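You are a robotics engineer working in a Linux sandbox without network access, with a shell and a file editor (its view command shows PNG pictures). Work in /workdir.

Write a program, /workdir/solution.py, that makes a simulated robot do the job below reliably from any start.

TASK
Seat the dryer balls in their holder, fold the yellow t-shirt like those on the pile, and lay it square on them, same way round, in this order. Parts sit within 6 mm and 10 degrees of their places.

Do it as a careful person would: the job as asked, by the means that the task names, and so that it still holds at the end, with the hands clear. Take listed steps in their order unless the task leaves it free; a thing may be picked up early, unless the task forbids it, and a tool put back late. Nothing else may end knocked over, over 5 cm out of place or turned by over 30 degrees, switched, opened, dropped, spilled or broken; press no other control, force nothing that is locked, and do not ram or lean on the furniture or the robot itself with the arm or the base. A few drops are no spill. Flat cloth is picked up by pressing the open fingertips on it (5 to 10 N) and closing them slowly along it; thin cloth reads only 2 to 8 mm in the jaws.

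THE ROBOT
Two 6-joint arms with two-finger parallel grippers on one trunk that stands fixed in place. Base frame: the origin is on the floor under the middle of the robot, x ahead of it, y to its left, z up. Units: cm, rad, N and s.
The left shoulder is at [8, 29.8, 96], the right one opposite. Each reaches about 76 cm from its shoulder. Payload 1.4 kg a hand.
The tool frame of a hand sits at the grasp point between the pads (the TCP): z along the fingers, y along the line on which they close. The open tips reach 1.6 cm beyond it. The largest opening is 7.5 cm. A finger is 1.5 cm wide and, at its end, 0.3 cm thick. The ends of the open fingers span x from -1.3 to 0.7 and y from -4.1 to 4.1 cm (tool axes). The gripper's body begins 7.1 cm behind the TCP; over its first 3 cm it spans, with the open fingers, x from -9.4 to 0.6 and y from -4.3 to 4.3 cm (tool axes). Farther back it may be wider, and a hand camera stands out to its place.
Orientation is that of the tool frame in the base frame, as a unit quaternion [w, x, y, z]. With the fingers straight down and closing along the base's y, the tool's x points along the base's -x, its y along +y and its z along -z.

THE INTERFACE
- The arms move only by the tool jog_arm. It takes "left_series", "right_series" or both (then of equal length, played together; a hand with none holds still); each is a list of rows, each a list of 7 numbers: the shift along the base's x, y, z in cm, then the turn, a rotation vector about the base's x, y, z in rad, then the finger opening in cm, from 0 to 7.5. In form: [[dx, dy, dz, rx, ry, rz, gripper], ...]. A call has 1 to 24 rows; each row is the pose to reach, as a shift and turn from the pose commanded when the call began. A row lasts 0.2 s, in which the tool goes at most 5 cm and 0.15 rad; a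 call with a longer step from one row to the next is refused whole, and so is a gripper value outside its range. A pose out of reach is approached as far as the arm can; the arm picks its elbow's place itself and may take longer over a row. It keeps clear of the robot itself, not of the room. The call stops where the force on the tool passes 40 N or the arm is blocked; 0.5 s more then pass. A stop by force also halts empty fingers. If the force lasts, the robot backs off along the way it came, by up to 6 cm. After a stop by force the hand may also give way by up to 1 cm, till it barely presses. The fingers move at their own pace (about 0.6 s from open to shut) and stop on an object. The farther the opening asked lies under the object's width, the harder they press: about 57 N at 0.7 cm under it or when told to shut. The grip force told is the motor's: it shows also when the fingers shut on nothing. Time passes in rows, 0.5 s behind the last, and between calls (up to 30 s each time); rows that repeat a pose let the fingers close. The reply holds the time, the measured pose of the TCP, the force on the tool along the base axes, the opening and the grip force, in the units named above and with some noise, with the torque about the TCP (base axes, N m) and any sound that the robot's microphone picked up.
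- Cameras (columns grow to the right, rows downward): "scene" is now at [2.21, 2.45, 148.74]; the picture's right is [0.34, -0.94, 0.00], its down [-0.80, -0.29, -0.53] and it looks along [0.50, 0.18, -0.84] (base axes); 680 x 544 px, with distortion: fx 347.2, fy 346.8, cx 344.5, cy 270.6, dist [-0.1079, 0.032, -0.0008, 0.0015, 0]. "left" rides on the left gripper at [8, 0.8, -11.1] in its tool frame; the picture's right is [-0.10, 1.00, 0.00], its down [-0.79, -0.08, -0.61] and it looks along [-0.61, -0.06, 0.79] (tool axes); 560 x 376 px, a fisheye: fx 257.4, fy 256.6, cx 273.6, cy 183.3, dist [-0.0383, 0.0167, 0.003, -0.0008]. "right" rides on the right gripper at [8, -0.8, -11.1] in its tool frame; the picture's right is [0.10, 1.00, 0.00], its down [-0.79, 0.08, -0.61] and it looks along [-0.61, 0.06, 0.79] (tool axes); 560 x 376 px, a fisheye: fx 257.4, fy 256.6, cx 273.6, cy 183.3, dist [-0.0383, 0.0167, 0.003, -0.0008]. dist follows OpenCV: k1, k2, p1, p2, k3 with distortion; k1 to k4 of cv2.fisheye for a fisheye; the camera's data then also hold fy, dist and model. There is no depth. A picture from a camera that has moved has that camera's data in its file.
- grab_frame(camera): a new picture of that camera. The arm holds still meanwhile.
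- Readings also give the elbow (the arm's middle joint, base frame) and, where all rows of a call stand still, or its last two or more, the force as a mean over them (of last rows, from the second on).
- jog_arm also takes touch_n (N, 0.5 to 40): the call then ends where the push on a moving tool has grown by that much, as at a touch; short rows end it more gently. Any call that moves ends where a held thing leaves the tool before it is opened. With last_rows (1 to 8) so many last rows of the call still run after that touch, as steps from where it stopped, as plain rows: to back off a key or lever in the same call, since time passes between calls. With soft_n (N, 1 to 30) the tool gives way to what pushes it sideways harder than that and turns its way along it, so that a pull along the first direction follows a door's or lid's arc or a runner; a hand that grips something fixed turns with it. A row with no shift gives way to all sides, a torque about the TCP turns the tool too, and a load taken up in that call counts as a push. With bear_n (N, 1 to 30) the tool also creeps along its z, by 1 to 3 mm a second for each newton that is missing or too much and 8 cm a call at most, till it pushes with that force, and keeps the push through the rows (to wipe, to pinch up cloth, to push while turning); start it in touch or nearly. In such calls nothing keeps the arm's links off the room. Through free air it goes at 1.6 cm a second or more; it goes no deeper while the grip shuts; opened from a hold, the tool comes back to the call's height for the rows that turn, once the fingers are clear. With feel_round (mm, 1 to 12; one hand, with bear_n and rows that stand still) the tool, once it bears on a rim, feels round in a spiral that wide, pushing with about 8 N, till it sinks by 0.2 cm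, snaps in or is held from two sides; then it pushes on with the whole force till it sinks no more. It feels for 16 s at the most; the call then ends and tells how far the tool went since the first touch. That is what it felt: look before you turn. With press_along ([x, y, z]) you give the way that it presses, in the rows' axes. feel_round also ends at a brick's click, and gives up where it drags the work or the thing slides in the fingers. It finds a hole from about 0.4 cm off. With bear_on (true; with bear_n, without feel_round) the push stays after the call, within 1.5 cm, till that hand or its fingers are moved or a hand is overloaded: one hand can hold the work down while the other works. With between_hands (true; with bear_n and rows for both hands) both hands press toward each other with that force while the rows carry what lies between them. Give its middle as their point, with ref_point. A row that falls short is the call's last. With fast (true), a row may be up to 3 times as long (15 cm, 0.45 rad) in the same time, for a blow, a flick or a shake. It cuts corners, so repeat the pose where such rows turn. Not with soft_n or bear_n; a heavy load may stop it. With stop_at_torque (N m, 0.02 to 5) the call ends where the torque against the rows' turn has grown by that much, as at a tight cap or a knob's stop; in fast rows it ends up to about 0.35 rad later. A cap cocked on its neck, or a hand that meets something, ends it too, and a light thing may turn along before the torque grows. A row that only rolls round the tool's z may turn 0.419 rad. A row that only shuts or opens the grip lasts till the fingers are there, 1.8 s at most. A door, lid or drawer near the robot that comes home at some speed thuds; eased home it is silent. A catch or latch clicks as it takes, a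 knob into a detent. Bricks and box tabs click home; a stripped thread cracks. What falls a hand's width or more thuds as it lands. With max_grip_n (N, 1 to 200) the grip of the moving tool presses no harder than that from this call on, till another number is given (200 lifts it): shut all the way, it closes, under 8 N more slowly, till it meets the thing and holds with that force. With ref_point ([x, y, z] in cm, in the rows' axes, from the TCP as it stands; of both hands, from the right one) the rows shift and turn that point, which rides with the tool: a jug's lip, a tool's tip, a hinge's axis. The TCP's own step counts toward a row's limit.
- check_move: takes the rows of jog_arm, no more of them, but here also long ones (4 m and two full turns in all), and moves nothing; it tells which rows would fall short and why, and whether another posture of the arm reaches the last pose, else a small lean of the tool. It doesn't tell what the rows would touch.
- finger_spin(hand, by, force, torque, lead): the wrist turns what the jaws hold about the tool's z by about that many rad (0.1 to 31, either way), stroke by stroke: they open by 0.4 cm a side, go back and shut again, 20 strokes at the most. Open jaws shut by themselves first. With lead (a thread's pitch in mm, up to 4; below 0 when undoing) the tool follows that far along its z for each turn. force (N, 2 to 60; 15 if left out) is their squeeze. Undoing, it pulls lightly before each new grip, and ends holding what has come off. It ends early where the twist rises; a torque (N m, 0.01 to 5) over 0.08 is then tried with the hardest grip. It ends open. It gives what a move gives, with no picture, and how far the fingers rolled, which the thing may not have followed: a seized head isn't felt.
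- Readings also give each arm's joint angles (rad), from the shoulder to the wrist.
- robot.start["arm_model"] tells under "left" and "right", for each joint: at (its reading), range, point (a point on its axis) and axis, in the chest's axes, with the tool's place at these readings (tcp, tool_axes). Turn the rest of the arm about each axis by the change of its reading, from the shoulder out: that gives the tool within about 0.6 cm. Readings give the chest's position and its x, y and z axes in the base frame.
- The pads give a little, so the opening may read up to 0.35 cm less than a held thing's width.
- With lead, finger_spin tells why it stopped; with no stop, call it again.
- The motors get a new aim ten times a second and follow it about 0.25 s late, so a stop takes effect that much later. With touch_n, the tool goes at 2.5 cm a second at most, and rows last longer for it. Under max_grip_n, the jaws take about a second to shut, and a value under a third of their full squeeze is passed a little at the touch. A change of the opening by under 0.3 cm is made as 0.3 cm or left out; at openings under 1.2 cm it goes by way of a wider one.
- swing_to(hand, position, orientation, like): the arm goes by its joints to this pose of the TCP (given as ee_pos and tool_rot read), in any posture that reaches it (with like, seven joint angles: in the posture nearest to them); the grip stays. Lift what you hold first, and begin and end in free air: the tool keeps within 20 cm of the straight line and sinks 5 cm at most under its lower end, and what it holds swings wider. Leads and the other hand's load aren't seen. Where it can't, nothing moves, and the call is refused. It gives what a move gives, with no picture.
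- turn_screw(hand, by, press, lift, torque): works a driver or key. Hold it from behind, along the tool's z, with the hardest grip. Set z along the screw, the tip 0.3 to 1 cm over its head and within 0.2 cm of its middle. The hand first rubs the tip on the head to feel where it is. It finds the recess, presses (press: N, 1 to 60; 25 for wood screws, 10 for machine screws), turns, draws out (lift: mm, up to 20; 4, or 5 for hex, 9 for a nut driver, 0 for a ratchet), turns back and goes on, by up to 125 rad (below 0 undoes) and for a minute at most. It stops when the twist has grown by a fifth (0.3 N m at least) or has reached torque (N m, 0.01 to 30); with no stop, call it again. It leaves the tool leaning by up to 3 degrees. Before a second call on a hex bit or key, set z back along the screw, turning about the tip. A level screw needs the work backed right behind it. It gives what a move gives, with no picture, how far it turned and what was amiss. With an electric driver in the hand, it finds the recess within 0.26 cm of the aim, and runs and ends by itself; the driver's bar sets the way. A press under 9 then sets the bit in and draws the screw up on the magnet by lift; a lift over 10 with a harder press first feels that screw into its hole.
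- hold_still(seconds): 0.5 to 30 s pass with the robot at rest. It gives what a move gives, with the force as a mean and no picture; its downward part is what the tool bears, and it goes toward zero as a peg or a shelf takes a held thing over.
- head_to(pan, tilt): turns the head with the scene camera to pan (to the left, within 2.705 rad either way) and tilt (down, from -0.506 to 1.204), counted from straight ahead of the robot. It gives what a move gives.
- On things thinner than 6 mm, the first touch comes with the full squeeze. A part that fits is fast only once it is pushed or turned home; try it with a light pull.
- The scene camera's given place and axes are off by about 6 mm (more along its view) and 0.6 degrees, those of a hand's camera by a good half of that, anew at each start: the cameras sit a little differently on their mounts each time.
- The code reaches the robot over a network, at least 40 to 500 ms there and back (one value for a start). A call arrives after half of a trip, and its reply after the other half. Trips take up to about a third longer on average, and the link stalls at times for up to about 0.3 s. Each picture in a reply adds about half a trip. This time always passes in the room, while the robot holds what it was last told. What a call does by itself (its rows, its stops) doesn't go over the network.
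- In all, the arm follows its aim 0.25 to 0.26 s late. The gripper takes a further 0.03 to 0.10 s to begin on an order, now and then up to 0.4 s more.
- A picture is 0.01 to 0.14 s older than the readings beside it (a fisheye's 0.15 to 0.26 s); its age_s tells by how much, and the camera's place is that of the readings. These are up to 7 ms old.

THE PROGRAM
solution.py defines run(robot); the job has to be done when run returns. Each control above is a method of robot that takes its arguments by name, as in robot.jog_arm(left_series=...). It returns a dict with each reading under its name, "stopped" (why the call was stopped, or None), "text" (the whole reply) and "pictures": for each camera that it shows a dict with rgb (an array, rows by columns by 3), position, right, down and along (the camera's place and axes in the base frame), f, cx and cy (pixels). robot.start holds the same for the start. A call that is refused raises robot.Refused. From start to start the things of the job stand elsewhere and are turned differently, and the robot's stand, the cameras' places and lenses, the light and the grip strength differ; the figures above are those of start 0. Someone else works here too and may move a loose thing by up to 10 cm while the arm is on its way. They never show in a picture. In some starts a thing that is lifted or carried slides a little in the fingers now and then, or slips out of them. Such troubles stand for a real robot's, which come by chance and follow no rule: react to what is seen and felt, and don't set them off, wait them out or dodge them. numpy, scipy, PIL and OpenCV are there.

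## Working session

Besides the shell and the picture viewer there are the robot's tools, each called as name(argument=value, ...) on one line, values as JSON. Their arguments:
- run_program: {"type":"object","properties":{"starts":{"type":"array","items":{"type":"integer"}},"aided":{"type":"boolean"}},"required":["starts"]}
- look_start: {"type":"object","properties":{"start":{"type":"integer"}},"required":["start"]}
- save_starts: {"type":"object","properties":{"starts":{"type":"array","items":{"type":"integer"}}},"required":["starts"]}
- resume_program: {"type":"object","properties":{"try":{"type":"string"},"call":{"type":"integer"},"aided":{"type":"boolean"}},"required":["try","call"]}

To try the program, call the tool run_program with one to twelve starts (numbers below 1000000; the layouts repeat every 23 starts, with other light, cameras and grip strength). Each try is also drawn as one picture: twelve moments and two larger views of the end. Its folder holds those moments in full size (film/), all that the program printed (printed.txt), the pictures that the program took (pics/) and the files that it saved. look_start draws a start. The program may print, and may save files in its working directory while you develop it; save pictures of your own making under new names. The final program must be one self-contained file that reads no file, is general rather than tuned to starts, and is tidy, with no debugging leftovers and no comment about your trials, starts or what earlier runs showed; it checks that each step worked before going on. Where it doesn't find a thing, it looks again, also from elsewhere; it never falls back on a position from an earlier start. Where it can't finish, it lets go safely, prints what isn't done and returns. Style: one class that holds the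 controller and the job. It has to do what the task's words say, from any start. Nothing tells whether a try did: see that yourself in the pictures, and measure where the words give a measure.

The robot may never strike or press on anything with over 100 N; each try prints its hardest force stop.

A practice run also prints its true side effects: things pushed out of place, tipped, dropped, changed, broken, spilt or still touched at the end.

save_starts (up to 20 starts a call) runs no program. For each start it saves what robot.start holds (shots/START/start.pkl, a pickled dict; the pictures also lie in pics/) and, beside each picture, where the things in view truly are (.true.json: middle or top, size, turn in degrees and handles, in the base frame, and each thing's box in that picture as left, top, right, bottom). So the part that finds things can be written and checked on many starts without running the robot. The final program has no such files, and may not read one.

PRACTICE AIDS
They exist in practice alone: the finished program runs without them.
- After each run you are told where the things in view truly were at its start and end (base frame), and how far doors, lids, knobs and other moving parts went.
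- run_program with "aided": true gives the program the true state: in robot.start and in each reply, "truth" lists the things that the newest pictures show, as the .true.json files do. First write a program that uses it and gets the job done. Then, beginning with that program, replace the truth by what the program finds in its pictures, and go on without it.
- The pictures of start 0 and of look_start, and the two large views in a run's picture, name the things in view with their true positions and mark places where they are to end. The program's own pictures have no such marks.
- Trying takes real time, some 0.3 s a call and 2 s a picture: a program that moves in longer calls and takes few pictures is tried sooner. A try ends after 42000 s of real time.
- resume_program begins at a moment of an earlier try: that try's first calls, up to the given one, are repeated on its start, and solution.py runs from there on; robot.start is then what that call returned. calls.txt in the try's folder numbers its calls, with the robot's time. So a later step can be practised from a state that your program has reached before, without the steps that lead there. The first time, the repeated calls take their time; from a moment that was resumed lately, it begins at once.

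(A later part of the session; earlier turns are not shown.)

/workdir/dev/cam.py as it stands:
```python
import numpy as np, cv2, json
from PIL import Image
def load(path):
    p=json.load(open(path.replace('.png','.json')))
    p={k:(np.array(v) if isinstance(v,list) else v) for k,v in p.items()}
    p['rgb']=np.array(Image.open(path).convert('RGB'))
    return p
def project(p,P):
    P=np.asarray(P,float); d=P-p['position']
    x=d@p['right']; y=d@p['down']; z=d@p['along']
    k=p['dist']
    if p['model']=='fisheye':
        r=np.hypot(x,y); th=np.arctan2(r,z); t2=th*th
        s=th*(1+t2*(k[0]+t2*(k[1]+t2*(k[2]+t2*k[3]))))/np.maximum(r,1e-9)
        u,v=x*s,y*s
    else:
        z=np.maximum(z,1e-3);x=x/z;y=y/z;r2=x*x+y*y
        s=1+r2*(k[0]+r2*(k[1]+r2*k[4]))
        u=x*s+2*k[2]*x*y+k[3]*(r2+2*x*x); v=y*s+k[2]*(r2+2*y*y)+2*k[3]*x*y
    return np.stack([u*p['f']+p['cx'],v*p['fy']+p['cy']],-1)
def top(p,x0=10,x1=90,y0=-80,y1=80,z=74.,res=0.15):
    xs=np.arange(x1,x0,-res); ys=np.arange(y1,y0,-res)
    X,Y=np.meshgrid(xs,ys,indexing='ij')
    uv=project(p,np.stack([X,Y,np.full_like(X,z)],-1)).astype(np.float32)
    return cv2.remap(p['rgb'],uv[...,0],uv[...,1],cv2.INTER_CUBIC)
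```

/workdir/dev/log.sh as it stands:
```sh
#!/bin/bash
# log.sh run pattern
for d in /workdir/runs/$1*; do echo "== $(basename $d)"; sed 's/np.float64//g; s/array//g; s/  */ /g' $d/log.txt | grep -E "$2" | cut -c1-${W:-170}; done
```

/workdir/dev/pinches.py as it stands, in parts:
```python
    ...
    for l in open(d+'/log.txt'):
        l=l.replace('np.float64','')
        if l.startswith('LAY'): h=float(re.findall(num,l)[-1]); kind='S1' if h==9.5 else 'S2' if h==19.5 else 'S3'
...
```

```bash
cd /workdir; cat dev/half.py | head -40; python3 dev/half.py 045; W=220 dev/log.sh 045 'HALF|  hem |excess|dragged' | cut -c1-230 | head -150
```

```text
"""half.py run... : raw scene crops of the half fold: strip, lifted, before release, after"""
import sys,glob,os,re
sys.path.insert(0,'/workdir/dev')
from cam import *
S=int(os.environ.get('S',240)); cols=int(os.environ.get('C',2)); ims=[]
for d in [d for r in sys.argv[1:] for d in sorted(glob.glob(f'/workdir/runs/{r}*'))]:
    log=open(d+'/log.txt').read()
    if 'HALF' not in log: continue
    i=log.rindex('HALF')
    if 'packet' not in log[i:]: continue
    t0=float(re.findall(r'LOOK (\S+)',log[:i])[-1]); t1=float(re.findall(r'LOOK (\S+)',log[i:])[0])
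    x0,y0,w0=map(float,re.findall(r'axis \[\s*(\S+)\s+(\S+)\s*\] (\S+)',log[:i])[-1])
    x1,y1,w1=map(float,re.findall(r'packet \[\s*(\S+)\s+(\S+)\s*\] (\S+)',log[i:])[0])
    ts=[float(l.split()[1]) for l in open(d+'/calls.txt') if 'grab_frame' in l]
    ps=sorted(p for p in glob.glob(d+'/pics/*.png') if not os.path.basename(p).startswith('000')); ts=ts[len(ts)-len(ps):]
    ts,ps=zip(*[(u,p) for u,p in zip(ts,ps) if 'scene' in p]); row=[]
    kk=[min(range(len(ts)),key=lambda k:abs(ts[k]-t-0.3)+(9 if ts[k]<t-0.06 else 0)) for t in (t0,t1)]
    for k,x,y,D in ((kk[0],x0-30,y0-30*np.sin(np.radians(w0-180)),26),(kk[1]-2,x0-26,y0,44),(kk[1]-1,x1+2,y1,30),(kk[1],x1+2,y1,30)):
        im=top(load(ps[k]),x0=x-D/2,x1=x+D/2,y0=y-D/2,y1=y+D/2,res=D/S,z=75)[:S,:S]
        im=np.clip(im*(205/np.percentile(im,90)),0,255).astype(np.uint8).copy()
        cv2.putText(im,os.path.basename(d).replace('start','')+' '+os.path.basename(ps[k])[:3],(3,11),0,0.4,(255,0,0),1); row.append(im)
    ims.append(np.hstack(row))
while len(ims)%cols: ims.append(ims[0]*0)
Image.fromarray(np.vstack([np.hstack(ims[i:i+cols]) for i in range(0,len(ims),cols)])).save('/tmp/a.png')
== 045_start415
== 045_start416
 fold edge [9. 9. 8.8 8.8 8.8 8.4 8.4 8.3 7.9 7.9 7.9 7.9 8.1 8.2] dragged 0.91 [([36.2, -4.9, 76.8]), ([63.5, -0.2, 77. ])]
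 fold edge [8. 8. 8.2 8.2 8.2 8.2 7.8 7.7 7.7 7.7 7.7 7.9 7.9 8. ] dragged 0.91 [([36.1, -5.2, 76.6]), ([63.3, -2.7, 76.4])]
 excess {'left': (0.87659148150001), 'right': (0.2549703547617961)}
 fold edge [8.8 8.4 8.4 8.4 8.5 8.3 8.3 8.1 8.3 8.1 8.1 7.9 7.8 7.6] dragged 1.03 [([ 36.1, -11.5, 77.3]), ([ 62.9, -14.6, 77.2])]
 fold edge [6.4 6.4 6.6 6.7 6.9 7.1 7.1 7.1 7.3 7.3 7.3 7.1 7.2 7. ] dragged 1.02 [([ 36.1, -10.3, 77.3]), ([ 63. , -10.9, 77. ])]
 excess {'right': (-0.330528185639098), 'left': (-0.020452807037255383)}
HALF left 37.25 pull 12.33 32.75 -7.96
HALF right 37.25 pull 12.33 34.85 4.93
== 045_start417
 fold edge [8.7 8.6 8.5 8.1 7.8 7.6 7.1 7.1 6.8 6.7 6.7 7. 7. 7.1] dragged 1.79 [([38.6, 3.9, 76.9]), ([65.5, 8.8, 76.6])]
 fold edge [7.7 7.8 7.7 7.5 7.2 7.2 6.9 6.9 6.6 6.5 6.7 7. 6.9 7.1] dragged 1.79 [([38.6, 3.9, 76.9]), ([65.5, 7.2, 77.1])]
 excess {'left': (0.0799921564226489), 'right': (-0.6556315167212263)}
 fold edge [8.7 8.4 8.3 8.4 8.3 8.5 8.6 8.5 8.4 8.5 8.3 8.4 8.1 8.2] dragged 1.56 [([40.4, -0.2, 77.3]), ([66.3, -6.3, 76.4])]
 fold edge [7.8 7.8 8.1 8. 8.1 8.4 8.3 8.3 8.2 8.3 8.2 8.3 8.5 8.2] dragged 1.52 [([40.4, -0.2, 77.3]), ([66.3, -4.1, 76.9])]
 excess {'right': (0.21408649744688635), 'left': (-0.20118841589547287)}
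HALF left 37.48 pull 11.37 34.38 -5.92
HALF right 37.48 pull 11.37 33.88 5.75
== 045_start420
 fold edge [8.6 8.6 8.6 8.4 8.4 8.1 7.9 7.9 8.1 8.3 8.2 8.2 8.4 8.6] dragged 0.91 [([37.3, -4.3, 76.9]), ([62.5, 0.5, 76.7])]
 fold edge [8.2 8. 8.2 8.2 8. 7.7 7.7 7.7 7.7 7.7 8. 8. 8.2 8.4] dragged 0.91 [([37.3, -5.2, 76.6]), ([62.5, -0.8, 76.9])]
 excess {'left': (0.8477704670306165), 'right': (0.43883163750201337)}
 fold edge [ 9.3 9.8 9.8 9.2 10.5 10.2 10.1 10.4 12.1 13.5 14.8 15.5 14.7 8.4] dragged 1.74 [([ 33.9, -20.2, 77.4]), ([ 62.2, -15.9, 76.5])]
 excess {'right': (2.3877881004247516), 'left': (6.7832412722526705)}
 fold edge [ 5.5 5.6 5.4 5.6 5.8 5.1 0.2 -3.1 -3.1 -3.1 8.6 9.2 9. 1.7] dragged 3.09 [([ 34.3, -20.7, 77.5]), ([ 61.7, -12.3, 76.8])]
 excess {'right': (-0.6879058361578876), 'left': (0.43258102977094914)}
HALF left 36.77 pull 6.11 31.67 -1.28
HALF right 36.77 pull 6.11 31.67 8.72
HALF left 37.27 pull 6.03 33.17 -0.99
HALF right 37.27 pull 6.03 30.97 9.01
== 045_start421
 fold edge [10.6 11.2 11.3 11.2 10.5 9. 8.8 9. 9.6 9.9 10.2 10.6 10.6 6. ] dragged 0.18 [([44.5, 8.5, 76.9]), ([59.5, 2.5, 76.7])]
 fold edge [4.8 5.5 5.5 5.4 5.4 5.2 5.3 5.4 5.8 6.3 6.5 7.5 7.5 3.8] dragged 1.54 [([45.1, 12.4, 76.5]), ([60.2, 6.3, 76.5])]
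 excess {'right': (-0.6322496860376621), 'left': (2.3769137857751295)}
 fold edge [-1. 6.1 6.6 6.8 7. 7. -1. -1. 4.9 5.3 5.1 4.9 4.7 4.7] dragged 14.4 [([32.5, 10.6, 76.6])]
 excess {'left': (0.17106581504248286)}
 fold edge [8.1 8. 8. 8. 7.9 7.8 7.8 7.5 7.3 7. 7.1 7.1 7. 7.2] dragged 1.13 [([36.2, 8.2, 76.9]), ([63.6, 10.9, 76.8])]
 fold edge [7.9 7.9 7.8 7.9 7.9 7.6 7.8 7.5 7.3 7. 6.9 7.1 7. 7.2] dragged 1.13 [([36.2, 8.2, 76.8]), ([63.6, 10. , 77. ])]
 excess {'left': (0.061017761636224854), 'right': (-1.6115401786105288)}
HALF left 36.89 pull 7.46 32.59 -6.54
HALF right 36.89 pull 7.46 32.39 3.46
== 045_start424
 fold edge [9.7 9.2 8.7 8.4 8.3 8.2 8.1 8.2 8.2 8.1 8. 8. 8. 7.8] dragged 0.51 [([36.2, 6.1, 77.4]), ([62. , 1.7, 75.8])]
 fold edge [7.2 7.5 7.8 7.9 7.9 8. 7.9 7.8 7.9 7.9 7.9 8.1 8. 7.9] dragged 0.32 [([36. , 6.2, 77.3]), ([62.1, 4.4, 76.5])]
 excess {'right': (-0.9391899321971122), 'left': (0.17372332599218598)}
 fold edge [8.8 8.7 8.5 8.4 8.6 8.3 8. 8.2 8.1 7.9 7.8 7.7 7.5 7.4] dragged 0.98 [([38.5, 8.9, 76.6]), ([65.7, 13.5, 76.9])]
 fold edge [8.2 8.3 8.3 8. 8. 7.9 8. 7.8 7.7 7.3 7.4 7.4 7.3 7.2] dragged 0.98 [([38.4, 8. , 76.1]), ([65.7, 12.5, 76.1])]
 excess {'left': (0.3509975369927325), 'right': (0.24570697447741807)}
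HALF left 37.64 pull 7.21 34.24 -4.85
HALF right 37.64 pull 7.21 34.54 6.17
== 045_start425
 fold edge [ 6.8 6.6 6.7 6.4 6.1 3.5 -0.4 -2.1 -2.1 -2.1 9.3 9.5 8.7 5.9] dragged 2.14 [([30.1, 16.2, 77.2]), ([57.2, 9.6, 76.7])]
 excess {'left': (0.4904862961496379), 'right': (0.28653069340972426)}
 fold edge [ 9.9 10.1 10.3 10.2 10.3 10.4 10.3 10.3 10.2 10. 10. 10. 10. 10. ] dragged -0.37 [([33. , 6.7, 76.9]), ([54.2, -3.6, 75.8])]
 fold edge [4.8 4.6 5.1 5.3 5.4 5.4 5.6 5.5 5.5 5.5 5.5 5.6 5.8 5.9] dragged -3.57 [([33.9, 10.7, 76.6]), ([55.3, 0.3, 75.7])]
 excess {'right': (2.927690023771916), 'left': (3.88089577201203)}
 fold edge [-0.1 -0.1 -0.1 3.6 3.5 -0.1 -0.1 -0.1 -0.1 3.1 2.9 2.2 2.3 2.3] dragged 0.11 [([29.1, 9.2, 76.7]), ([56.2, 2.9, 76.4])]
 excess {'right': (1.4427903926878756), 'left': (1.2012195170925466)}
HALF left 37.44 pull 3.72 32.84 -6.41
HALF right 37.44 pull 3.72 34.44 3.59
HALF left 36.99 pull 3.77 32.39 -5.51
HALF right 36.99 pull 3.77 33.19 4.49
== 045_start427
 fold edge [10. 10.1 10. 10. 10. 10. 10.1 9.8 9.8 9.6 9.7 9.7 9.5 9.5] dragged 0.6 [([40.8, -8.7, 76.9]), ([62.6, -2.2, 77.4])]
 fold edge [6.6 6.7 6.9 7. 7.2 7.4 7.5 7.6 7.6 7.7 7.6 7.6 7.5 7.3] dragged 6.88 [([ 41.3, -12.1, 76.5]), ([62.9, -6.2, 77.3])]
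 excess {'left': (0.011060105059686798), 'right': (0.8875989135838998)}
 fold edge [ 9.9 9.3 10.7 11.2 11.8 12.2 12.6 13. 13.9 15.3 16.2 17.5 17.8 15.1] dragged 1.2 [([ 33.7, -20.5, 77.7]), ([ 63.4, -19.1, 76.3])]
 fold edge [ 7.9 8.4 8.8 9.2 10.1 11. 11.9 13. 14.1 15.4 16.4 16.4 16.1 14.3] dragged 0.94 [([ 32.2, -16.7, 77.9]), ([ 61.7, -16.1, 75.6])]
 excess {'right': (0.23184629969292292), 'left': (8.702764801396938)}
 fold edge [ 6.4 6.2 6. 5.9 5.8 2.4 -0.3 -0.3 -0.3 9.4 10.4 11.1 11.6 11. ] dragged 0.34 [([ 33.8, -20.2, 77.6])]
 excess {'left': (2.1126028394252927)}
 fold edge [ 7.1 6.6 5.9 5.1 4.5 3.1 -0.5 -0.5 -0.5 -0.5 -0.5 6.5 7.1 6.3] dragged 0.52 [([ 33.8, -20.5, 77.7])]
 excess {'left': (-2.9305303229991564)}
HALF left 37.78 pull 6.14 34.48 -5.32
HALF right 37.78 pull 6.14 31.48 8.68
== 045_start428
 fold edge [8.8 8.6 8.6 8.6 8.3 8.2 7.9 7.8 7.7 7.4 7.5 7.3 7.4 7.4] dragged 1.1 [([38.1, -4. , 77.5]), ([63.2, -5.5, 77.2])]
 fold edge [7.2 7.4 7.7 7.4 7.5 7.4 7.1 7.2 7.1 7.2 7. 7. 7.3 7.4] dragged 1.09 [([38.1, -4. , 77.5]), ([63.3, -3.4, 77.3])]
 excess {'right': (-0.9421839412206028), 'left': (-0.7570760587859011)}
 fold edge [10.1 9.8 9.4 9.2 9. 8.6 8.6 8.4 8.2 8.2 7.8 7.9 8.3 8.3] dragged 1.49 [([39.4, 2.9, 77.3]), ([65.1, 7.8, 76.9])]
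 fold edge [8.9 8.9 8.8 8.6 8.6 8.4 8.2 8.2 8. 7.8 7.8 7.9 8.1 8.3] dragged 1.49 [([39.5, 2.9, 77.4]), ([65.2, 5.9, 76.9])]
 excess {'left': (0.25976417825125253), 'right': (-0.5524472043292192)}
HALF left 37.66 pull 12.54 34.86 -5.82
HALF right 37.66 pull 12.54 34.46 6.01
== 045_start431
 fold edge [ 9.4 9.7 9.9 10.1 10.1 10.2 10.1 10. 0.2 0.2 8.6 8.5 8.6 8.6] dragged -0.19 [([35.8, -6.1, 77.2]), ([62.2, -7. , 76.5])]
 fold edge [7.4 7.7 8.2 8.3 8.4 8.6 8.6 8.5 0.9 7. 7.3 7. 7. 7.1] dragged -0.91 [([36. , -3.9, 77.3]), ([62.3, -3.1, 76. ])]
 excess {'right': (0.7614807859093249), 'left': (0.40722563377153964)}
 fold edge [9.2 9. 9.1 8.7 8.4 8.5 8.4 8.4 8.3 8.5 8.4 8.7 8.9 9. ] dragged 0.83 [([38.3, 0.2, 77.6]), ([65. , 6.7, 77. ])]
 fold edge [8.9 8.8 8.5 8.5 8.4 8.5 8.4 8.4 8.3 8.3 8.4 8.7 8.7 9. ] dragged 0.82 [([38.2, 0.1, 77.6]), ([65.3, 5.4, 77.1])]
 excess {'left': (0.8529799000047724), 'right': (-0.042312012260252274)}
HALF left 38.05 pull 7.87 35.65 -5.13
HALF right 38.05 pull 7.87 34.75 5.29
HALF left 38.11 pull 6.88 35.71 -4.99
HALF right 38.11 pull 6.88 34.31 5.96
== 045_start432
 fold edge [10. 10. 9.8 9.4 9.3 8.9 8.5 8.1 7.9 7.6 7.6 8. 8.2 8.2] dragged 0.95 [([31.3, 0.8, 77.2]), ([59.6, 3.2, 77.3])]
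 fold edge [8.6 8.4 8.6 8.4 8.1 7.7 7.7 7.7 7.5 7.4 7.2 7.6 7.8 8. ] dragged 0.95 [([31.1, 0.6, 77. ]), ([59.4, -0.6, 76.6])]
 excess {'left': (1.0431417451662321), 'right': (0.17946025767465645)}
 fold edge [8. 7.8 7.8 7.7 7.7 7.7 7.6 7.6 7.4 7.3 7.5 7.3 7.4 7.2] dragged 1.87 [([31.6, -6.7, 77.2]), ([ 60.1, -11.5, 76.9])]
 fold edge [7.4 7.4 7.4 7.5 7.3 7.5 7.2 7.2 7.2 6.9 6.9 7. 6.8 6.8] dragged 1.87 [([31.6, -6.1, 77. ]), ([60.2, -9.6, 76.7])]
 excess {'right': (0.3588385803833605), 'left': (-1.6970053744664497)}
HALF left 36.7 pull 2.9 32.1 -7.98
HALF right 36.7 pull 2.9 33.7 5.8
== 045_start435
 fold edge [9.5 9.6 9.4 9.1 8.9 8.8 8.8 8.4 8.1 7.9 7.7 7.7 7.7 7.3] dragged 1.05 [([42.1, -8.6, 77.2]), ([64.1, 0.4, 76.9])]
 fold edge [7.2 7.6 7.7 7.9 8.2 8.1 8.2 8. 8. 8.1 8. 8.2 8.2 8. ] dragged 0.74 [([42.1, -8.6, 77.2]), ([64.9, -3.7, 77. ])]
 excess {'left': (-0.11505996691002718), 'right': (0.4777981641087967)}
 fold edge [ 8.8 9. 9. 8.8 8.6 8.1 -1.5 -1.5 -1.5 -1.5 8.6 8.8 8.2 6. ] dragged 1.48 [([ 40.8, -11. , 77.8]), ([63.8, -9.3, 76.5])]
 fold edge [ 6.5 6.8 6.7 6.5 6.4 6.2 6.1 5.7 5.3 -1.5 5.5 5.5 5.5 5.1] dragged 1.52 [([40.2, -7.8, 77.7]), ([63.1, -5.6, 76.4])]
 excess {'right': (1.1219959531512593), 'left': (-1.2104207296003562)}
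HALF left 37.04 pull 10.66 32.74 -6.07
HALF right 37.04 pull 10.66 34.44 4.57
```

View /tmp/a.png

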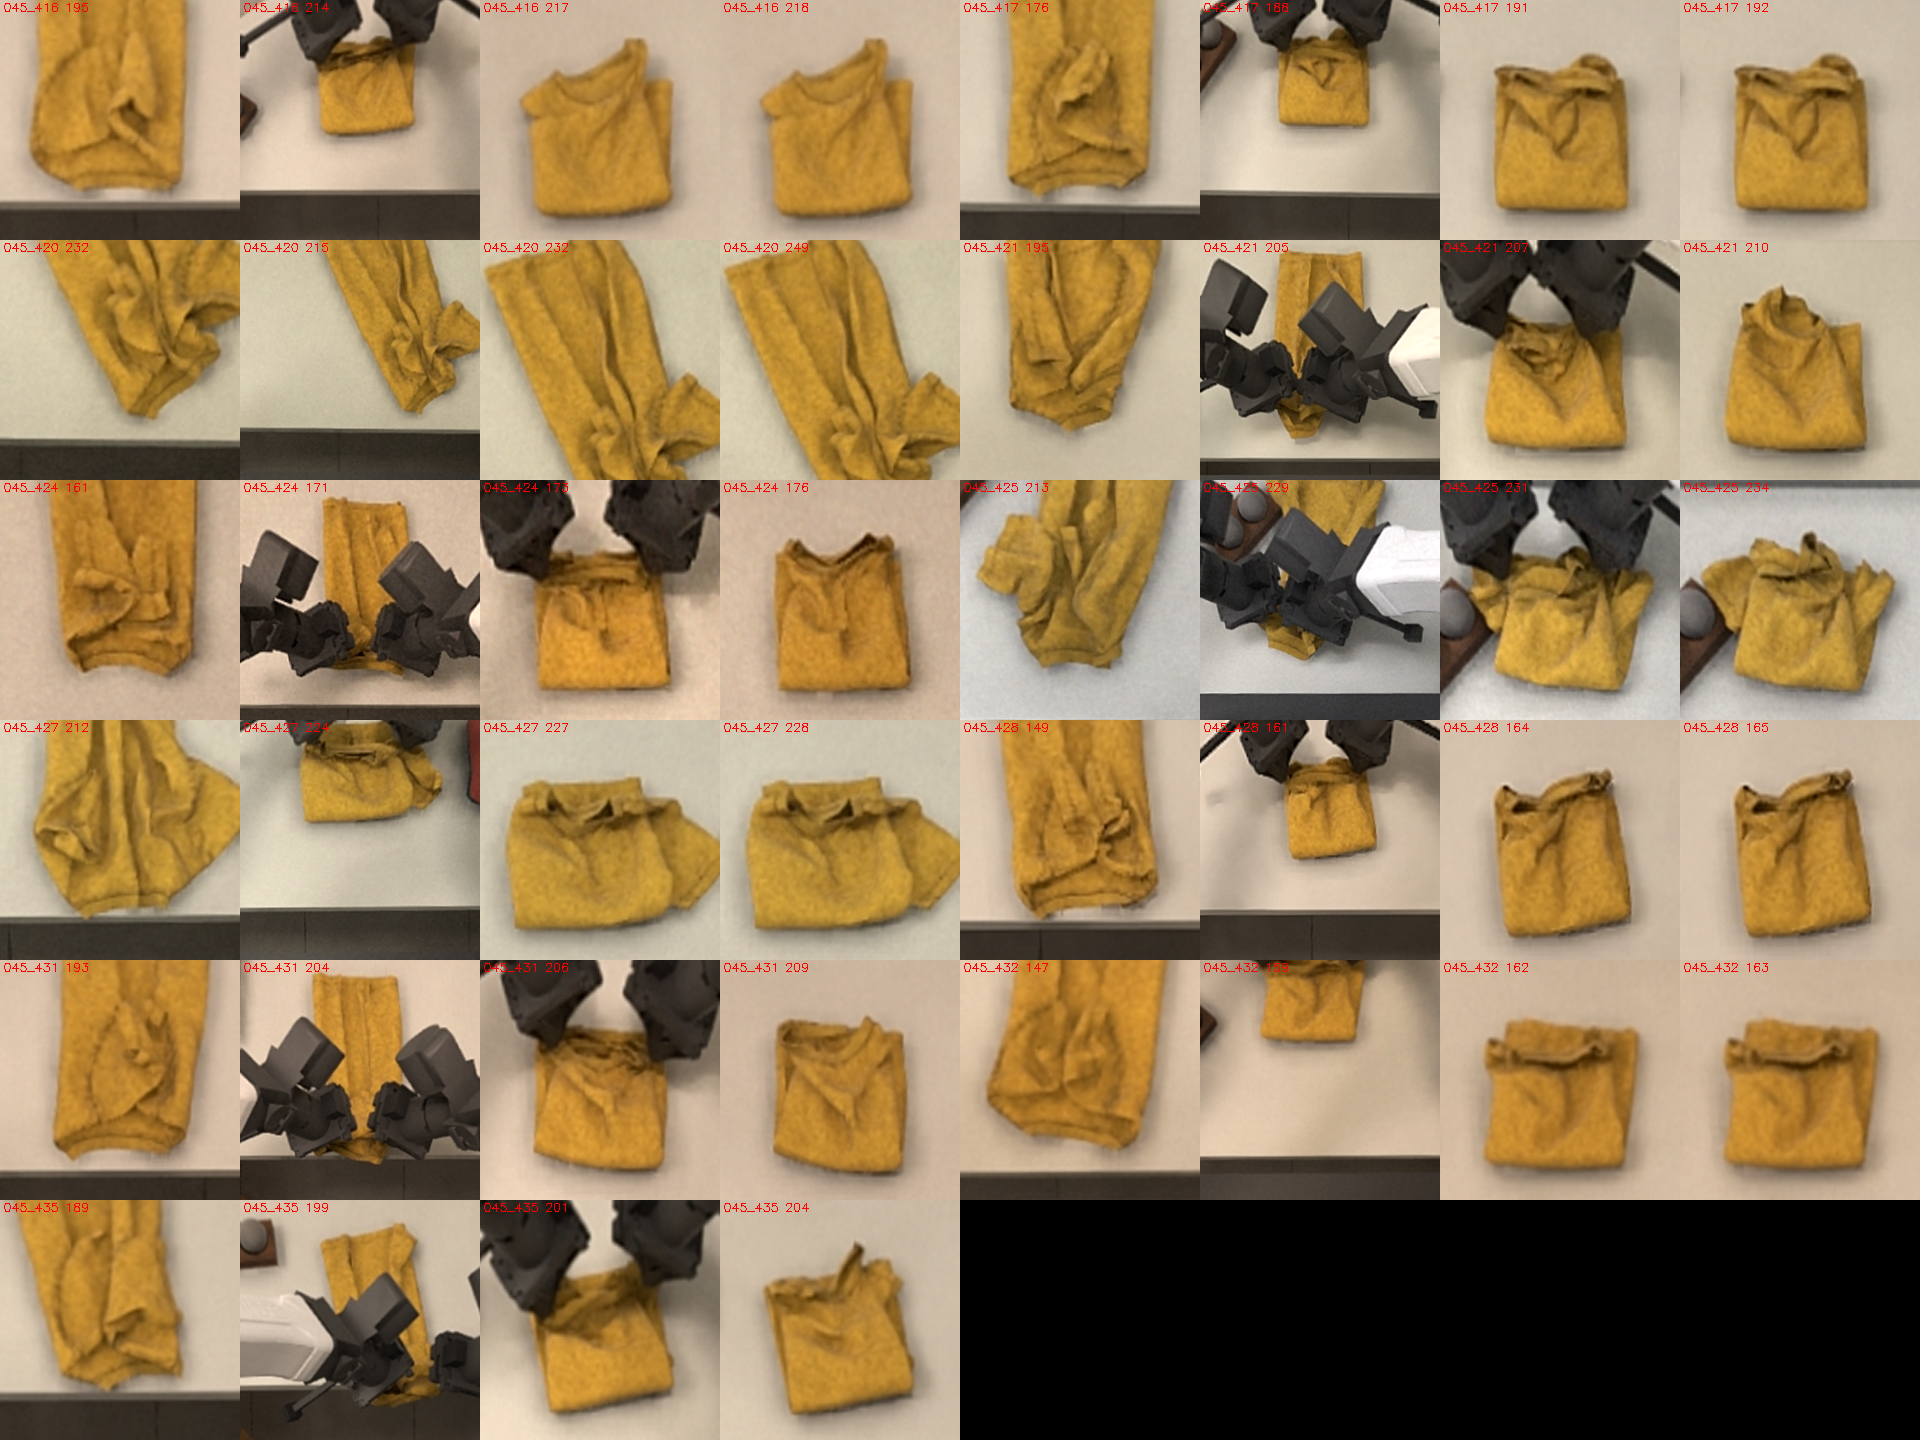

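```bash
cd /workdir; for s in 416 432 417 424 428 431; do echo == $s; awk '/axis/{l=$0} /HALF left/{print l} /HALF left/,/packet/' runs/045_start$s/log.txt | grep -v LOOK | tr -s ' ' | sed 's/array//g; s/np.float64//g' | cut -c1-230; done
```

```text
== 416
 axis [71.3 -5.5] 183.13 L 37.25 [(2, 7.9, 7.6), (8, 8.0, 7.7), (14, 7.9, 7.8), (20, 8.3, 7.4), (26, 8.8, 7.1), (31, 9.7, 6.6)]
HALF left 37.25 pull 12.33 32.75 -7.96
HALF right 37.25 pull 12.33 34.85 4.93
 stance [(-72, 20, 22), (78, 28, 28)] gap 5.12 cost 47.36
 shift left [-1.4 -0.6] + [-0.4 -0.3] n 101 cost 0.2
 touch left [37.3 -0.3 74.8] target [36.8 0. 73.6] goal [36.6 -0.8] [-1.3, 0.5, 4.7]
 shift right [-0.9 -0.5] + [-0.5 -1. ] n 61 cost 0.21
 touch right [ 36.8 -12. 74.2] target [ 35.9 -12.8 72.9] goal [ 35.6 -13. ] [-2.3, -0.8, 7.8]
 closed left 325.7 [37.2 -1. 74.7] [-2.0, 1.9, 8.6] 0.27
 closed right 325.7 [ 33. -13.5 73.9] [-5.2, -3.1, 15.0] 0.0
 shift right no edge
 touch right [ 36.5 -12.5 74.4] target [ 35.9 -12.8 73.7] goal [ 35.8 -11.7] [-0.7, -1.1, 5.0]
 closed right 333.5 [ 36.4 -11.3 73.9] [-2.0, -3.1, 9.1] 0.39
 drawn True 335.6 [(([26.5, -0.7, 81.2]), 0.26, [1.6, -1.8, -1.5]), (([ 25.9, -12.8, 81.2]), 0.36, [2.5, 0.5, -0.4])]
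 hem -0.59 [-6.7 8.5]
 drawn True 338.7 [(([53.2, 0.6, 78. ]), 0.26, [-0.7, -1.3, 0.3]), (([ 56.1, -12.1, 77.4]), 0.36, [-4.2, 0.5, 0.2])]
 packet [52.6 -6.5] 11.37 L 20.75 W 19.39 fill 0.76
== 432
 axis [61.9 -3.7] 174.79 L 36.7 [(2, 7.8, 8.0), (8, 7.9, 8.2), (14, 7.7, 8.0), (20, 8.0, 7.9), (26, 8.7, 7.8), (31, 9.7, 7.5)]
HALF left 36.7 pull 2.9 32.1 -7.98
HALF right 36.7 pull 2.9 33.7 5.8
 stance [(-80, 20, 24), (70, 28, 28)] gap 4.86 cost 47.36
 shift left [-0.6 -1.9] + [-0.6 0.2] n 108 cost 0.29
 touch left [30. 5.2 74.8] target [30.1 5.3 73.6] goal [29.6 4.9] [-2.9, 1.9, 10.2]
 shift right no edge
 touch right [26.8 -7. 75. ] target [27. -6.9 73.7] goal [27.2 -6.4] [-3.8, -7.1, 22.5]
 closed left 250.7 [30.6 4.9 74.8] [-0.8, 1.8, 9.3] 0.39
 closed right 250.7 [26.7 -6.5 75. ] [-5.8, -6.1, 22.3] 0.22
 drawn True 252.2 [(([28.7, 5.8, 81.1]), 0.36, [1.0, -1.8, -0.9]), (([26. , -7.1, 81.3]), 0.22, [0.4, 1.0, -1.6])]
 hem -1.15 [-7.8 7.6]
 drawn True 255.4 [(([55.1, 4.3, 77.9]), 0.36, [-4.2, 1.5, 0.6]), (([55.9, -9.3, 77.7]), 0.22, [-5.2, -1.9, 0.3])]
 packet [51.9 -2.2] -3.88 L 18.07 W 18.67 fill 0.89
== 417
 axis [70.4 1.1] 181.25 L 37.48 [(2, 7.8, 7.9), (8, 7.7, 8.2), (14, 7.4, 8.2), (20, 7.3, 7.9), (26, 7.3, 7.6), (31, 7.6, 7.5)]
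HALF left 37.48 pull 11.37 34.38 -5.92
HALF right 37.48 pull 11.37 33.88 5.75
 stance [(-74, 28, 28), (76, 20, 24)] gap 4.02 cost 54.62
 shift left [-0.3 0.1] + [ 0.5 -0.2] n 117 cost 0.13
 touch left [35.7 6.3 74.8] target [35.5 6.4 73.7] goal [36.2 5.6] [-2.0, 5.6, 10.6]
 shift right no edge
 touch right [37.6 -5.3 74.7] target [37.5 -5.3 73.6] goal [37.6 -4.7] [-0.8, -1.6, 6.9]
 closed left 296.6 [36.7 5.5 74.8] [-2.3, 4.3, 9.8] 0.54
 closed right 296.6 [37.9 -5. 74.6] [-1.7, -3.4, 9.4] 0.32
 drawn True 298.4 [(([27. , 5.8, 81.7]), 0.38, [1.4, -0.8, 0.5]), (([28.4, -5.6, 81.2]), 0.32, [2.3, 2.3, -1.3])]
 hem -0.32 [-7.3 7.5]
 drawn True 301.6 [(([56.2, 7.3, 77.7]), 0.38, [-2.4, -0.2, 0.0]), (([56.7, -5.1, 77.9]), 0.32, [-0.1, 0.2, -0.3])]
 packet [52.6 0.6] 3.02 L 19.3 W 16.57 fill 0.88
== 424
 axis [66.2 8.4] 182.46 L 37.64 [(2, 7.5, 7.7), (8, 7.4, 8.2), (14, 7.4, 8.6), (20, 7.1, 8.6), (26, 6.8, 8.1), (31, 6.5, 7.9)]
HALF left 37.64 pull 7.21 34.24 -4.85
HALF right 37.64 pull 7.21 34.54 6.17
 stance [(-73, 28, 28), (77, 28, 32)] gap 4.63 cost 62.72
 shift left [ 0.4 -1. ] + [-0.4 1.5] n 186 cost 0.24
 touch left [32.4 10.7 74.8] target [32.2 10.8 73.7] goal [32. 11.4] [-5.0, 3.7, 14.6]
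 shift right no edge
 touch right [32.3 0.4 74.5] target [32.2 0.1 73.7] goal [32.4 0.7] [-1.5, -5.0, 5.0]
 closed left 293.3 [32.9 10.9 74.7] [-1.5, 1.6, 9.1] 0.46
 closed right 293.3 [33.1 1.1 74.2] [0.1, -0.7, 5.6] 0.53
 drawn True 295.5 [(([27.1, 12. , 81.6]), 0.41, [1.8, -0.6, -0.3]), (([27.4, 0.1, 81.1]), 0.5, [1.1, 1.2, -1.8])]
 hem 0.54 [-7. 7.7]
 drawn True 298.9 [(([54.9, 13.4, 77.6]), 0.41, [-2.4, -0.8, 1.1]), (([55.6, 1. , 77.6]), 0.5, [-3.1, -0.6, 0.1])]
 packet [50.7 7.3] 4.74 L 19.12 W 16.36 fill 0.9
== 428
 axis [71.5 4.1] 185.25 L 37.66 [(2, 7.2, 7.1), (8, 7.4, 7.6), (14, 7.6, 7.9), (20, 7.5, 7.6), (26, 7.3, 7.7), (31, 7.5, 7.7)]
HALF left 37.66 pull 12.54 34.86 -5.82
HALF right 37.66 pull 12.54 34.46 6.01
 stance [(-70, 28, 28), (80, 28, 30)] gap 4.59 cost 62.72
 shift left [-1.2 -0.5] + [-0.4 -0.3] n 75 cost 0.38
 touch left [35.2 6.3 75. ] target [35.1 6.2 73.7] goal [34.9 5.4] [-3.7, 2.2, 12.5]
 shift right no edge
 touch right [37.3 -3.6 75. ] target [36.4 -4.3 73.7] goal [36.5 -3.8] [-1.9, -1.9, 7.8]
 closed left 261.0 [35.4 5.7 74.9] [-1.7, 4.5, 11.3] 0.24
 closed right 261.0 [37.2 -3.7 75. ] [-1.6, -2.2, 8.6] 0.41
 drawn True 263.0 [(([24.2, 5.1, 81.5]), 0.24, [1.0, -0.5, -0.8]), (([26.2, -5.2, 81.1]), 0.41, [1.7, 1.1, -0.3])]
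 hem -0.09 [-7.5 6.5]
 drawn True 266.3 [(([54. , 9.6, 77.6]), 0.24, [-2.9, 0.9, 0.8]), (([55. , -2. , 77.6]), 0.41, [-0.7, -0.4, -0.3])]
 packet [52. 2.6] 10.9 L 19.19 W 16.27 fill 0.88
== 431
 axis [66.9 1.2] 180.31 L 38.05 [(2, 7.7, 7.7), (8, 7.1, 8.7), (14, 6.9, 8.9), (20, 6.6, 8.9), (26, 6.6, 8.2), (31, 6.8, 7.0)]
HALF left 38.05 pull 7.87 35.65 -5.13
HALF right 38.05 pull 7.87 34.75 5.29
 stance [(-75, 28, 28), (75, 28, 28)] gap 3.78 cost 73.59
 shift left [ 0. -0.7] + [ 0. -0.8] n 63 cost 0.16
 touch left [31. 6.2 74.7] target [31.2 5.4 73.7] goal [31.3 4.2] [-3.1, 8.9, 16.6]
 shift right no edge
 touch right [31.8 -5.2 74.5] target [32.2 -4.4 73.7] goal [32.3 -3.8] [-3.0, -10.7, 12.0]
 STOPPED 349.8 None [('left hand out of reach, approached as far as the arm can', 'row 3 (row 3: the arm would meet the other arm; short by 0.3 cm and 0.0 rad)')] [([30.7, 6.4, 74.8]), ([31.4, -6.1, 74.6])]
 closed left 349.8 [30.7 6.4 74.8] [-0.9, 9.1, 0.4] 4.18
 closed right 349.8 [31.4 -6.1 74.6] [-0.1, -12.9, 2.3] 4.15
 STOPPED 351.1 None [('left hand out of reach, approached as far as the arm can', 'row 2 (row 2: the arm would meet the other arm; short by 1.1 cm and 0.0 rad)')] [([31.4, 5.4, 76.8]), ([30.9, -5.6, 76.9])]
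 shift left [ 0. -0.7] + [-1.5 0.7] n 126 cost 0.32
 touch left [31.4 6.2 75.2] target [31.2 5.4 73.7] goal [30.3 4.6] [-0.1, 15.0, 21.3]
 shift right no edge
 touch right [31.5 -4.9 74.7] target [32.2 -4.4 73.7] goal [32.5 -3.1] [-5.1, -18.6, 11.5]
 STOPPED 357.8 None [('right hand out of reach, approached as far as the arm can', 'row 3 (row 3: the arm would meet the other arm; short by 0.7 cm and 0.0 rad)')] [([30.3, 6.7, 75.4]), ([30.4, -5.8, 74.7])]
 closed left 357.8 [30.3 6.7 75.4] [6.1, 12.7, -1.0] 4.11
 closed right 357.8 [30.4 -5.8 74.7] [-5.8, -14.4, 0.3] 4.23
 STOPPED 359.9 None [('left hand out of reach, approached as far as the arm can', 'row 6 (row 6: the arm would meet the other arm; short by 1.1 cm and 0.0 rad)')] [([30.4, 6.4, 81.3]), ([30.6, -5.9, 80.9])]
 ROT OFF left 0.2
 ROT OFF right 0.26
 PARK AGAIN ['left'] [ 19.1 37.3 101.7]
 PARK AGAIN ['right'] [ 15.9 -42.6 104.1]
 packet [47.6 1.8] 42.26 L 35.9 W 36.01 fill 0.44
 axis [65.9 1. ] 177.77 L 38.11 [(2, 7.7, 7.7), (8, 7.1, 8.6), (14, 6.9, 8.8), (20, 6.6, 9.0), (26, 6.4, 8.4), (31, 6.6, 7.8)]
HALF left 38.11 pull 6.88 35.71 -4.99
HALF right 38.11 pull 6.88 34.31 5.96
 refused, gap 4.35 cost 65.02 left hand would fall short: row 3, 4 (row 3: the arm would meet the other arm; short by 0.8 cm and 0.035 rad; another posture of the arm reaches the last pose)
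right hand would fall short: row 4, 11, 12 (row 4: the arm would meet the other arm; short by 6.3 cm and 0.0 rad; no clear posture reaches t
 stance [(-77, 28, 30), (73, 36, 36)] gap 5.66 cost 83.2
 shift left [ 0. -0.7] + [ 0.6 -1. ] n 91 cost 0.17
 touch left [30.8 6.2 75.1] target [30.4 6.7 73.7] goal [31.1 5.4] [-2.1, 3.0, 11.0]
 shift right no edge
 touch right [32.2 -2.8 74.8] target [31.4 -3.6 73.8] goal [31.6 -3.1] [-0.7, -0.7, 3.8]
 closed left 384.2 [31.8 5. 75.2] [-0.7, 2.2, 10.0] 0.49
 closed right 384.2 [30.8 -4.1 74.5] [-3.0, -6.9, 16.1] 0.19
 drawn True 387.1 [(([25.9, 6.1, 81.3]), 0.42, [1.6, -1.0, -0.5]), (([26.8, -3.5, 81.4]), 0.19, [1.3, 0.9, -1.3])]
 hem 0.12 [-8.1 7. ]
 drawn True 391.0 [(([56.8, 6.5, 77.8]), 0.42, [-3.5, 0.6, 0.8]), (([54.7, -4.3, 77.2]), 0.19, [-2.9, -0.8, 0.7])]
 packet [51. 1.6] -4.76 L 18.92 W 16.64 fill 0.88
```

```bash
cd /workdir; for d in runs/045*; do echo == $d; awk '/SIDE/{exit} /STROKE|body|touched|stroked|LOOK/{print}' $d/log.txt | awk '/STROKE/{f=1} f' | sed 's/array//g; s/np.float64//g' | tr -s ' ' | sed -E 's/^(LOOK [0-9.]+ [0-9]+ area [0-9]+).*/\1/' | cut -c1-170; done
```

```text
== runs/045_start415
== runs/045_start416
STROKE left 0.1 extent 18.64 to 22
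 touched [(([37.2, -4.5, 74.8]), [-1.2, 1.3, 5.2]), (([ 38.4, -16.6, 74.2]), [-1.3, -1.9, 10.7])]
 stroked [(([36.8, 10.8, 74.7]), [0.4, -1.2, 0.0]), (([ 39.1, -15.9, 74.2]), [-2.2, -1.6, 7.7])]
LOOK 227.6 2093 area 1110
 body [65.2 -6.7] 179.57 misfit 0.21 38.81
== runs/045_start417
STROKE left 0.6 extent 17.3 to 22
 touched [(([39.2, 2.6, 74.7]), [-0.5, 0.2, 6.5]), (([41.2, -9.8, 74.8]), [-1.8, -1.6, 7.6])]
 stroked [(([40.1, 16.9, 74.7]), [1.3, -3.2, 3.4]), (([42.2, -7.6, 74.9]), [-2.0, 1.5, 6.1])]
LOOK 202.3 1974 area 1129
 body [66. 0.2] 178.34 misfit 0.2 38.25
== runs/045_start420
STROKE left 0.1 extent 17.29 to 22
 touched [(([37.2, 1.7, 74.7]), [-1.3, 1.0, 6.8]), (([ 37.9, -11.9, 74.5]), [-0.9, -1.3, 7.1])]
 stroked [(([37.6, 17.3, 74.6]), [1.2, -1.6, -0.5]), (([ 38.1, -11.5, 74.5]), [-1.5, -1.7, 8.4])]
LOOK 184.2 1901 area 1111
 body [63.6 -2.9] 178.88 misfit 0.39 37.69
STROKE right 0.1 extent 19.3 to 22
 touched [(([ 37.9, -10.2, 74.5]), [-1.0, -0.8, 6.0]), (([37.2, 3.5, 74.6]), [-1.7, 2.0, 9.1])]
 stroked [(([ 38. , -25.4, 74.6]), [1.2, 0.9, -0.1]), (([37.8, 2.5, 74.7]), [-1.8, 2.0, 6.5])]
LOOK 201.5 2060 area 1091
 body [63.6 -3.9] 179.17 misfit 0.38 37.69
STROKE right 0.6 extent 18.14 to 22
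 touched [(([ 37.8, -11.4, 74.5]), [-2.4, -2.2, 7.2]), (([37.2, 2.4, 74.6]), [-0.6, 2.1, 7.7])]
 stroked [(([ 38.2, -25.5, 74.7]), [0.6, 3.4, 4.1]), (([38.2, 0.7, 74.8]), [-0.9, -1.4, 5.3])]
LOOK 218.5 2246 area 1090
 body [63.6 -4.9] 179.47 misfit 0.36 37.69
== runs/045_start421
STROKE right 0.6 extent 15.44 to 22
 touched [(([36.9, -5.5, 74.3]), [-2.5, -2.5, 6.7]), (([37.1, 6.4, 74.8]), [-3.3, 0.3, 7.2])]
 stroked [(([ 38.4, -19.4, 74.3]), [1.4, 2.9, 3.1]), (([38.3, 4.9, 74.9]), [-1.3, -1.0, 4.2])]
LOOK 205.5 2117 area 1083
 body [64.2 -1.3] 182.72 misfit 0.48 37.12
STROKE left 0.6 extent 17.55 to 22
 touched [(([36.9, 3.3, 74.7]), [-2.0, 1.6, 5.7]), (([37.8, -8.9, 74.3]), [-1.3, -1.3, 4.9])]
 stroked [(([36.9, 17.2, 74.7]), [1.1, -3.2, 0.1]), (([38.9, -7.6, 74.3]), [-0.3, 0.8, 3.8])]
LOOK 224.2 2341 area 1038
 body [63.1 4. ] 174.52 misfit 0.65 38.81
STROKE left 0.1 extent 16.41 to 18
 touched [(([36.6, 12.5, 74.6]), [-2.0, 1.3, 8.5]), (([35.8, 0.5, 74.3]), [-0.6, -1.6, 3.6])]
 stroked [(([37.7, 22.9, 74.7]), [-0.2, -3.4, 1.9]), (([36.9, 2. , 74.3]), [0.2, 0.5, 2.7])]
LOOK 241.4 2526 area 1004
 body [62.1 8. ] 169.91 misfit 0.69 38.81
== runs/045_start424
STROKE right 0.1 extent 17.23 to 21
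 touched [(([37.2, 4.2, 74.4]), [-1.4, -2.2, 5.3]), (([37.6, 17.1, 74.5]), [-2.0, 1.2, 8.0])]
 stroked [(([37.9, -9.8, 74.4]), [1.9, 2.0, 0.0]), (([38.2, 16.4, 74.6]), [-2.2, 2.3, 7.9])]
LOOK 186.0 2030 area 1115
 body [63.5 10.7] 182.56 misfit 0.35 37.12
== runs/045_start425
STROKE left 0.6 extent 16.47 to 22
 touched [(([31.1, 5.9, 74.6]), [-1.3, 3.3, 9.5]), (([30.8, -5.7, 74.8]), [-2.5, -2.1, 8.3])]
 stroked [(([33.6, 19.7, 74.7]), [0.4, -3.0, 4.0]), (([31.8, -4.1, 74.9]), [-0.4, 0.3, 4.0])]
LOOK 221.0 2389 area 1124
 body [57.3 2.6] 164.64 misfit 0.53 37.12
== runs/045_start427
STROKE right 0.6 extent 18.49 to 22
 touched [(([37.4, -8.7, 74.4]), [-1.2, -1.5, 5.9]), (([37.7, 3.2, 75.1]), [-1.5, 1.7, 7.8])]
 stroked [(([ 38.8, -22.5, 74.5]), [0.7, 4.7, 4.4]), (([38.6, 1.3, 75.2]), [-1.0, -0.3, 4.3])]
LOOK 208.2 2087 area 1133
 body [64.2 -3. ] 185.91 misfit 0.45 37.69
STROKE right 0.1 extent 18.88 to 22
 touched [(([ 37.7, -12.8, 74.4]), [-2.0, -1.9, 7.8]), (([37.1, -0.9, 75.2]), [-1.8, 2.4, 8.8])]
 stroked [(([ 39.4, -27.4, 74.7]), [-0.7, 2.6, 2.8]), (([38.1, -2.4, 75.3]), [-0.6, 0.1, 4.8])]
LOOK 225.5 2292 area 1098
 body [64.2 -5.9] 185.87 misfit 0.48 37.12
== runs/045_start428
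== runs/045_start431
STROKE right 0.6 extent 17.68 to 22
 touched [(([38. , -6.5, 74.5]), [-3.0, -1.8, 7.3]), (([37.8, 5.7, 75. ]), [-3.3, 3.7, 11.6])]
 stroked [(([ 39.5, -20.5, 74.6]), [1.7, 2.5, 4.2]), (([39.1, 4. , 75.2]), [-1.2, -0.3, 6.0])]
LOOK 216.3 2162 area 1076
 body [64.4 -1.4] 182.63 misfit 0.39 37.69
STROKE right 0.1 extent 17.73 to 22
 touched [(([38.4, -8.5, 74.5]), [-2.2, -2.6, 7.4]), (([37.5, 3.8, 75.1]), [-2.6, 3.3, 9.5])]
 stroked [(([ 39.8, -23.8, 74.5]), [1.3, -0.4, 0.8]), (([38.6, 2.3, 75.3]), [-0.2, 1.1, 5.6])]
LOOK 235.6 2364 area 1038
 body [64.1 -3.6] 182.69 misfit 0.46 37.12
STROKE left 0.6 extent 18.84 to 22
 touched [(([37.3, 0.4, 74.8]), [-2.1, 1.9, 7.3]), (([ 38.2, -11.8, 74.5]), [-1.3, -1.1, 5.5])]
 stroked [(([37.9, 14.7, 74.9]), [0.4, -3.1, 2.5]), (([ 39.1, -10.7, 74.6]), [-0.4, 1.8, 4.4])]
LOOK 254.4 2548 area 1101
 body [64.1 -1.7] 176.52 misfit 0.56 37.12
== runs/045_start432
== runs/045_start435
STROKE right 0.6 extent 19.14 to 22
 touched [(([ 40.4, -10.5, 74.4]), [-1.0, -1.1, 4.9]), (([41.1, 2. , 75.1]), [-2.3, 1.1, 6.2])]
 stroked [(([ 41.6, -24.5, 74.5]), [2.0, 4.1, 1.4]), (([42.1, 0.4, 75.2]), [-1.7, -1.1, 3.6])]
LOOK 239.9 2358 area 1038
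 body [66.1 -4.7] 190.31 misfit 0.32 38.25
```

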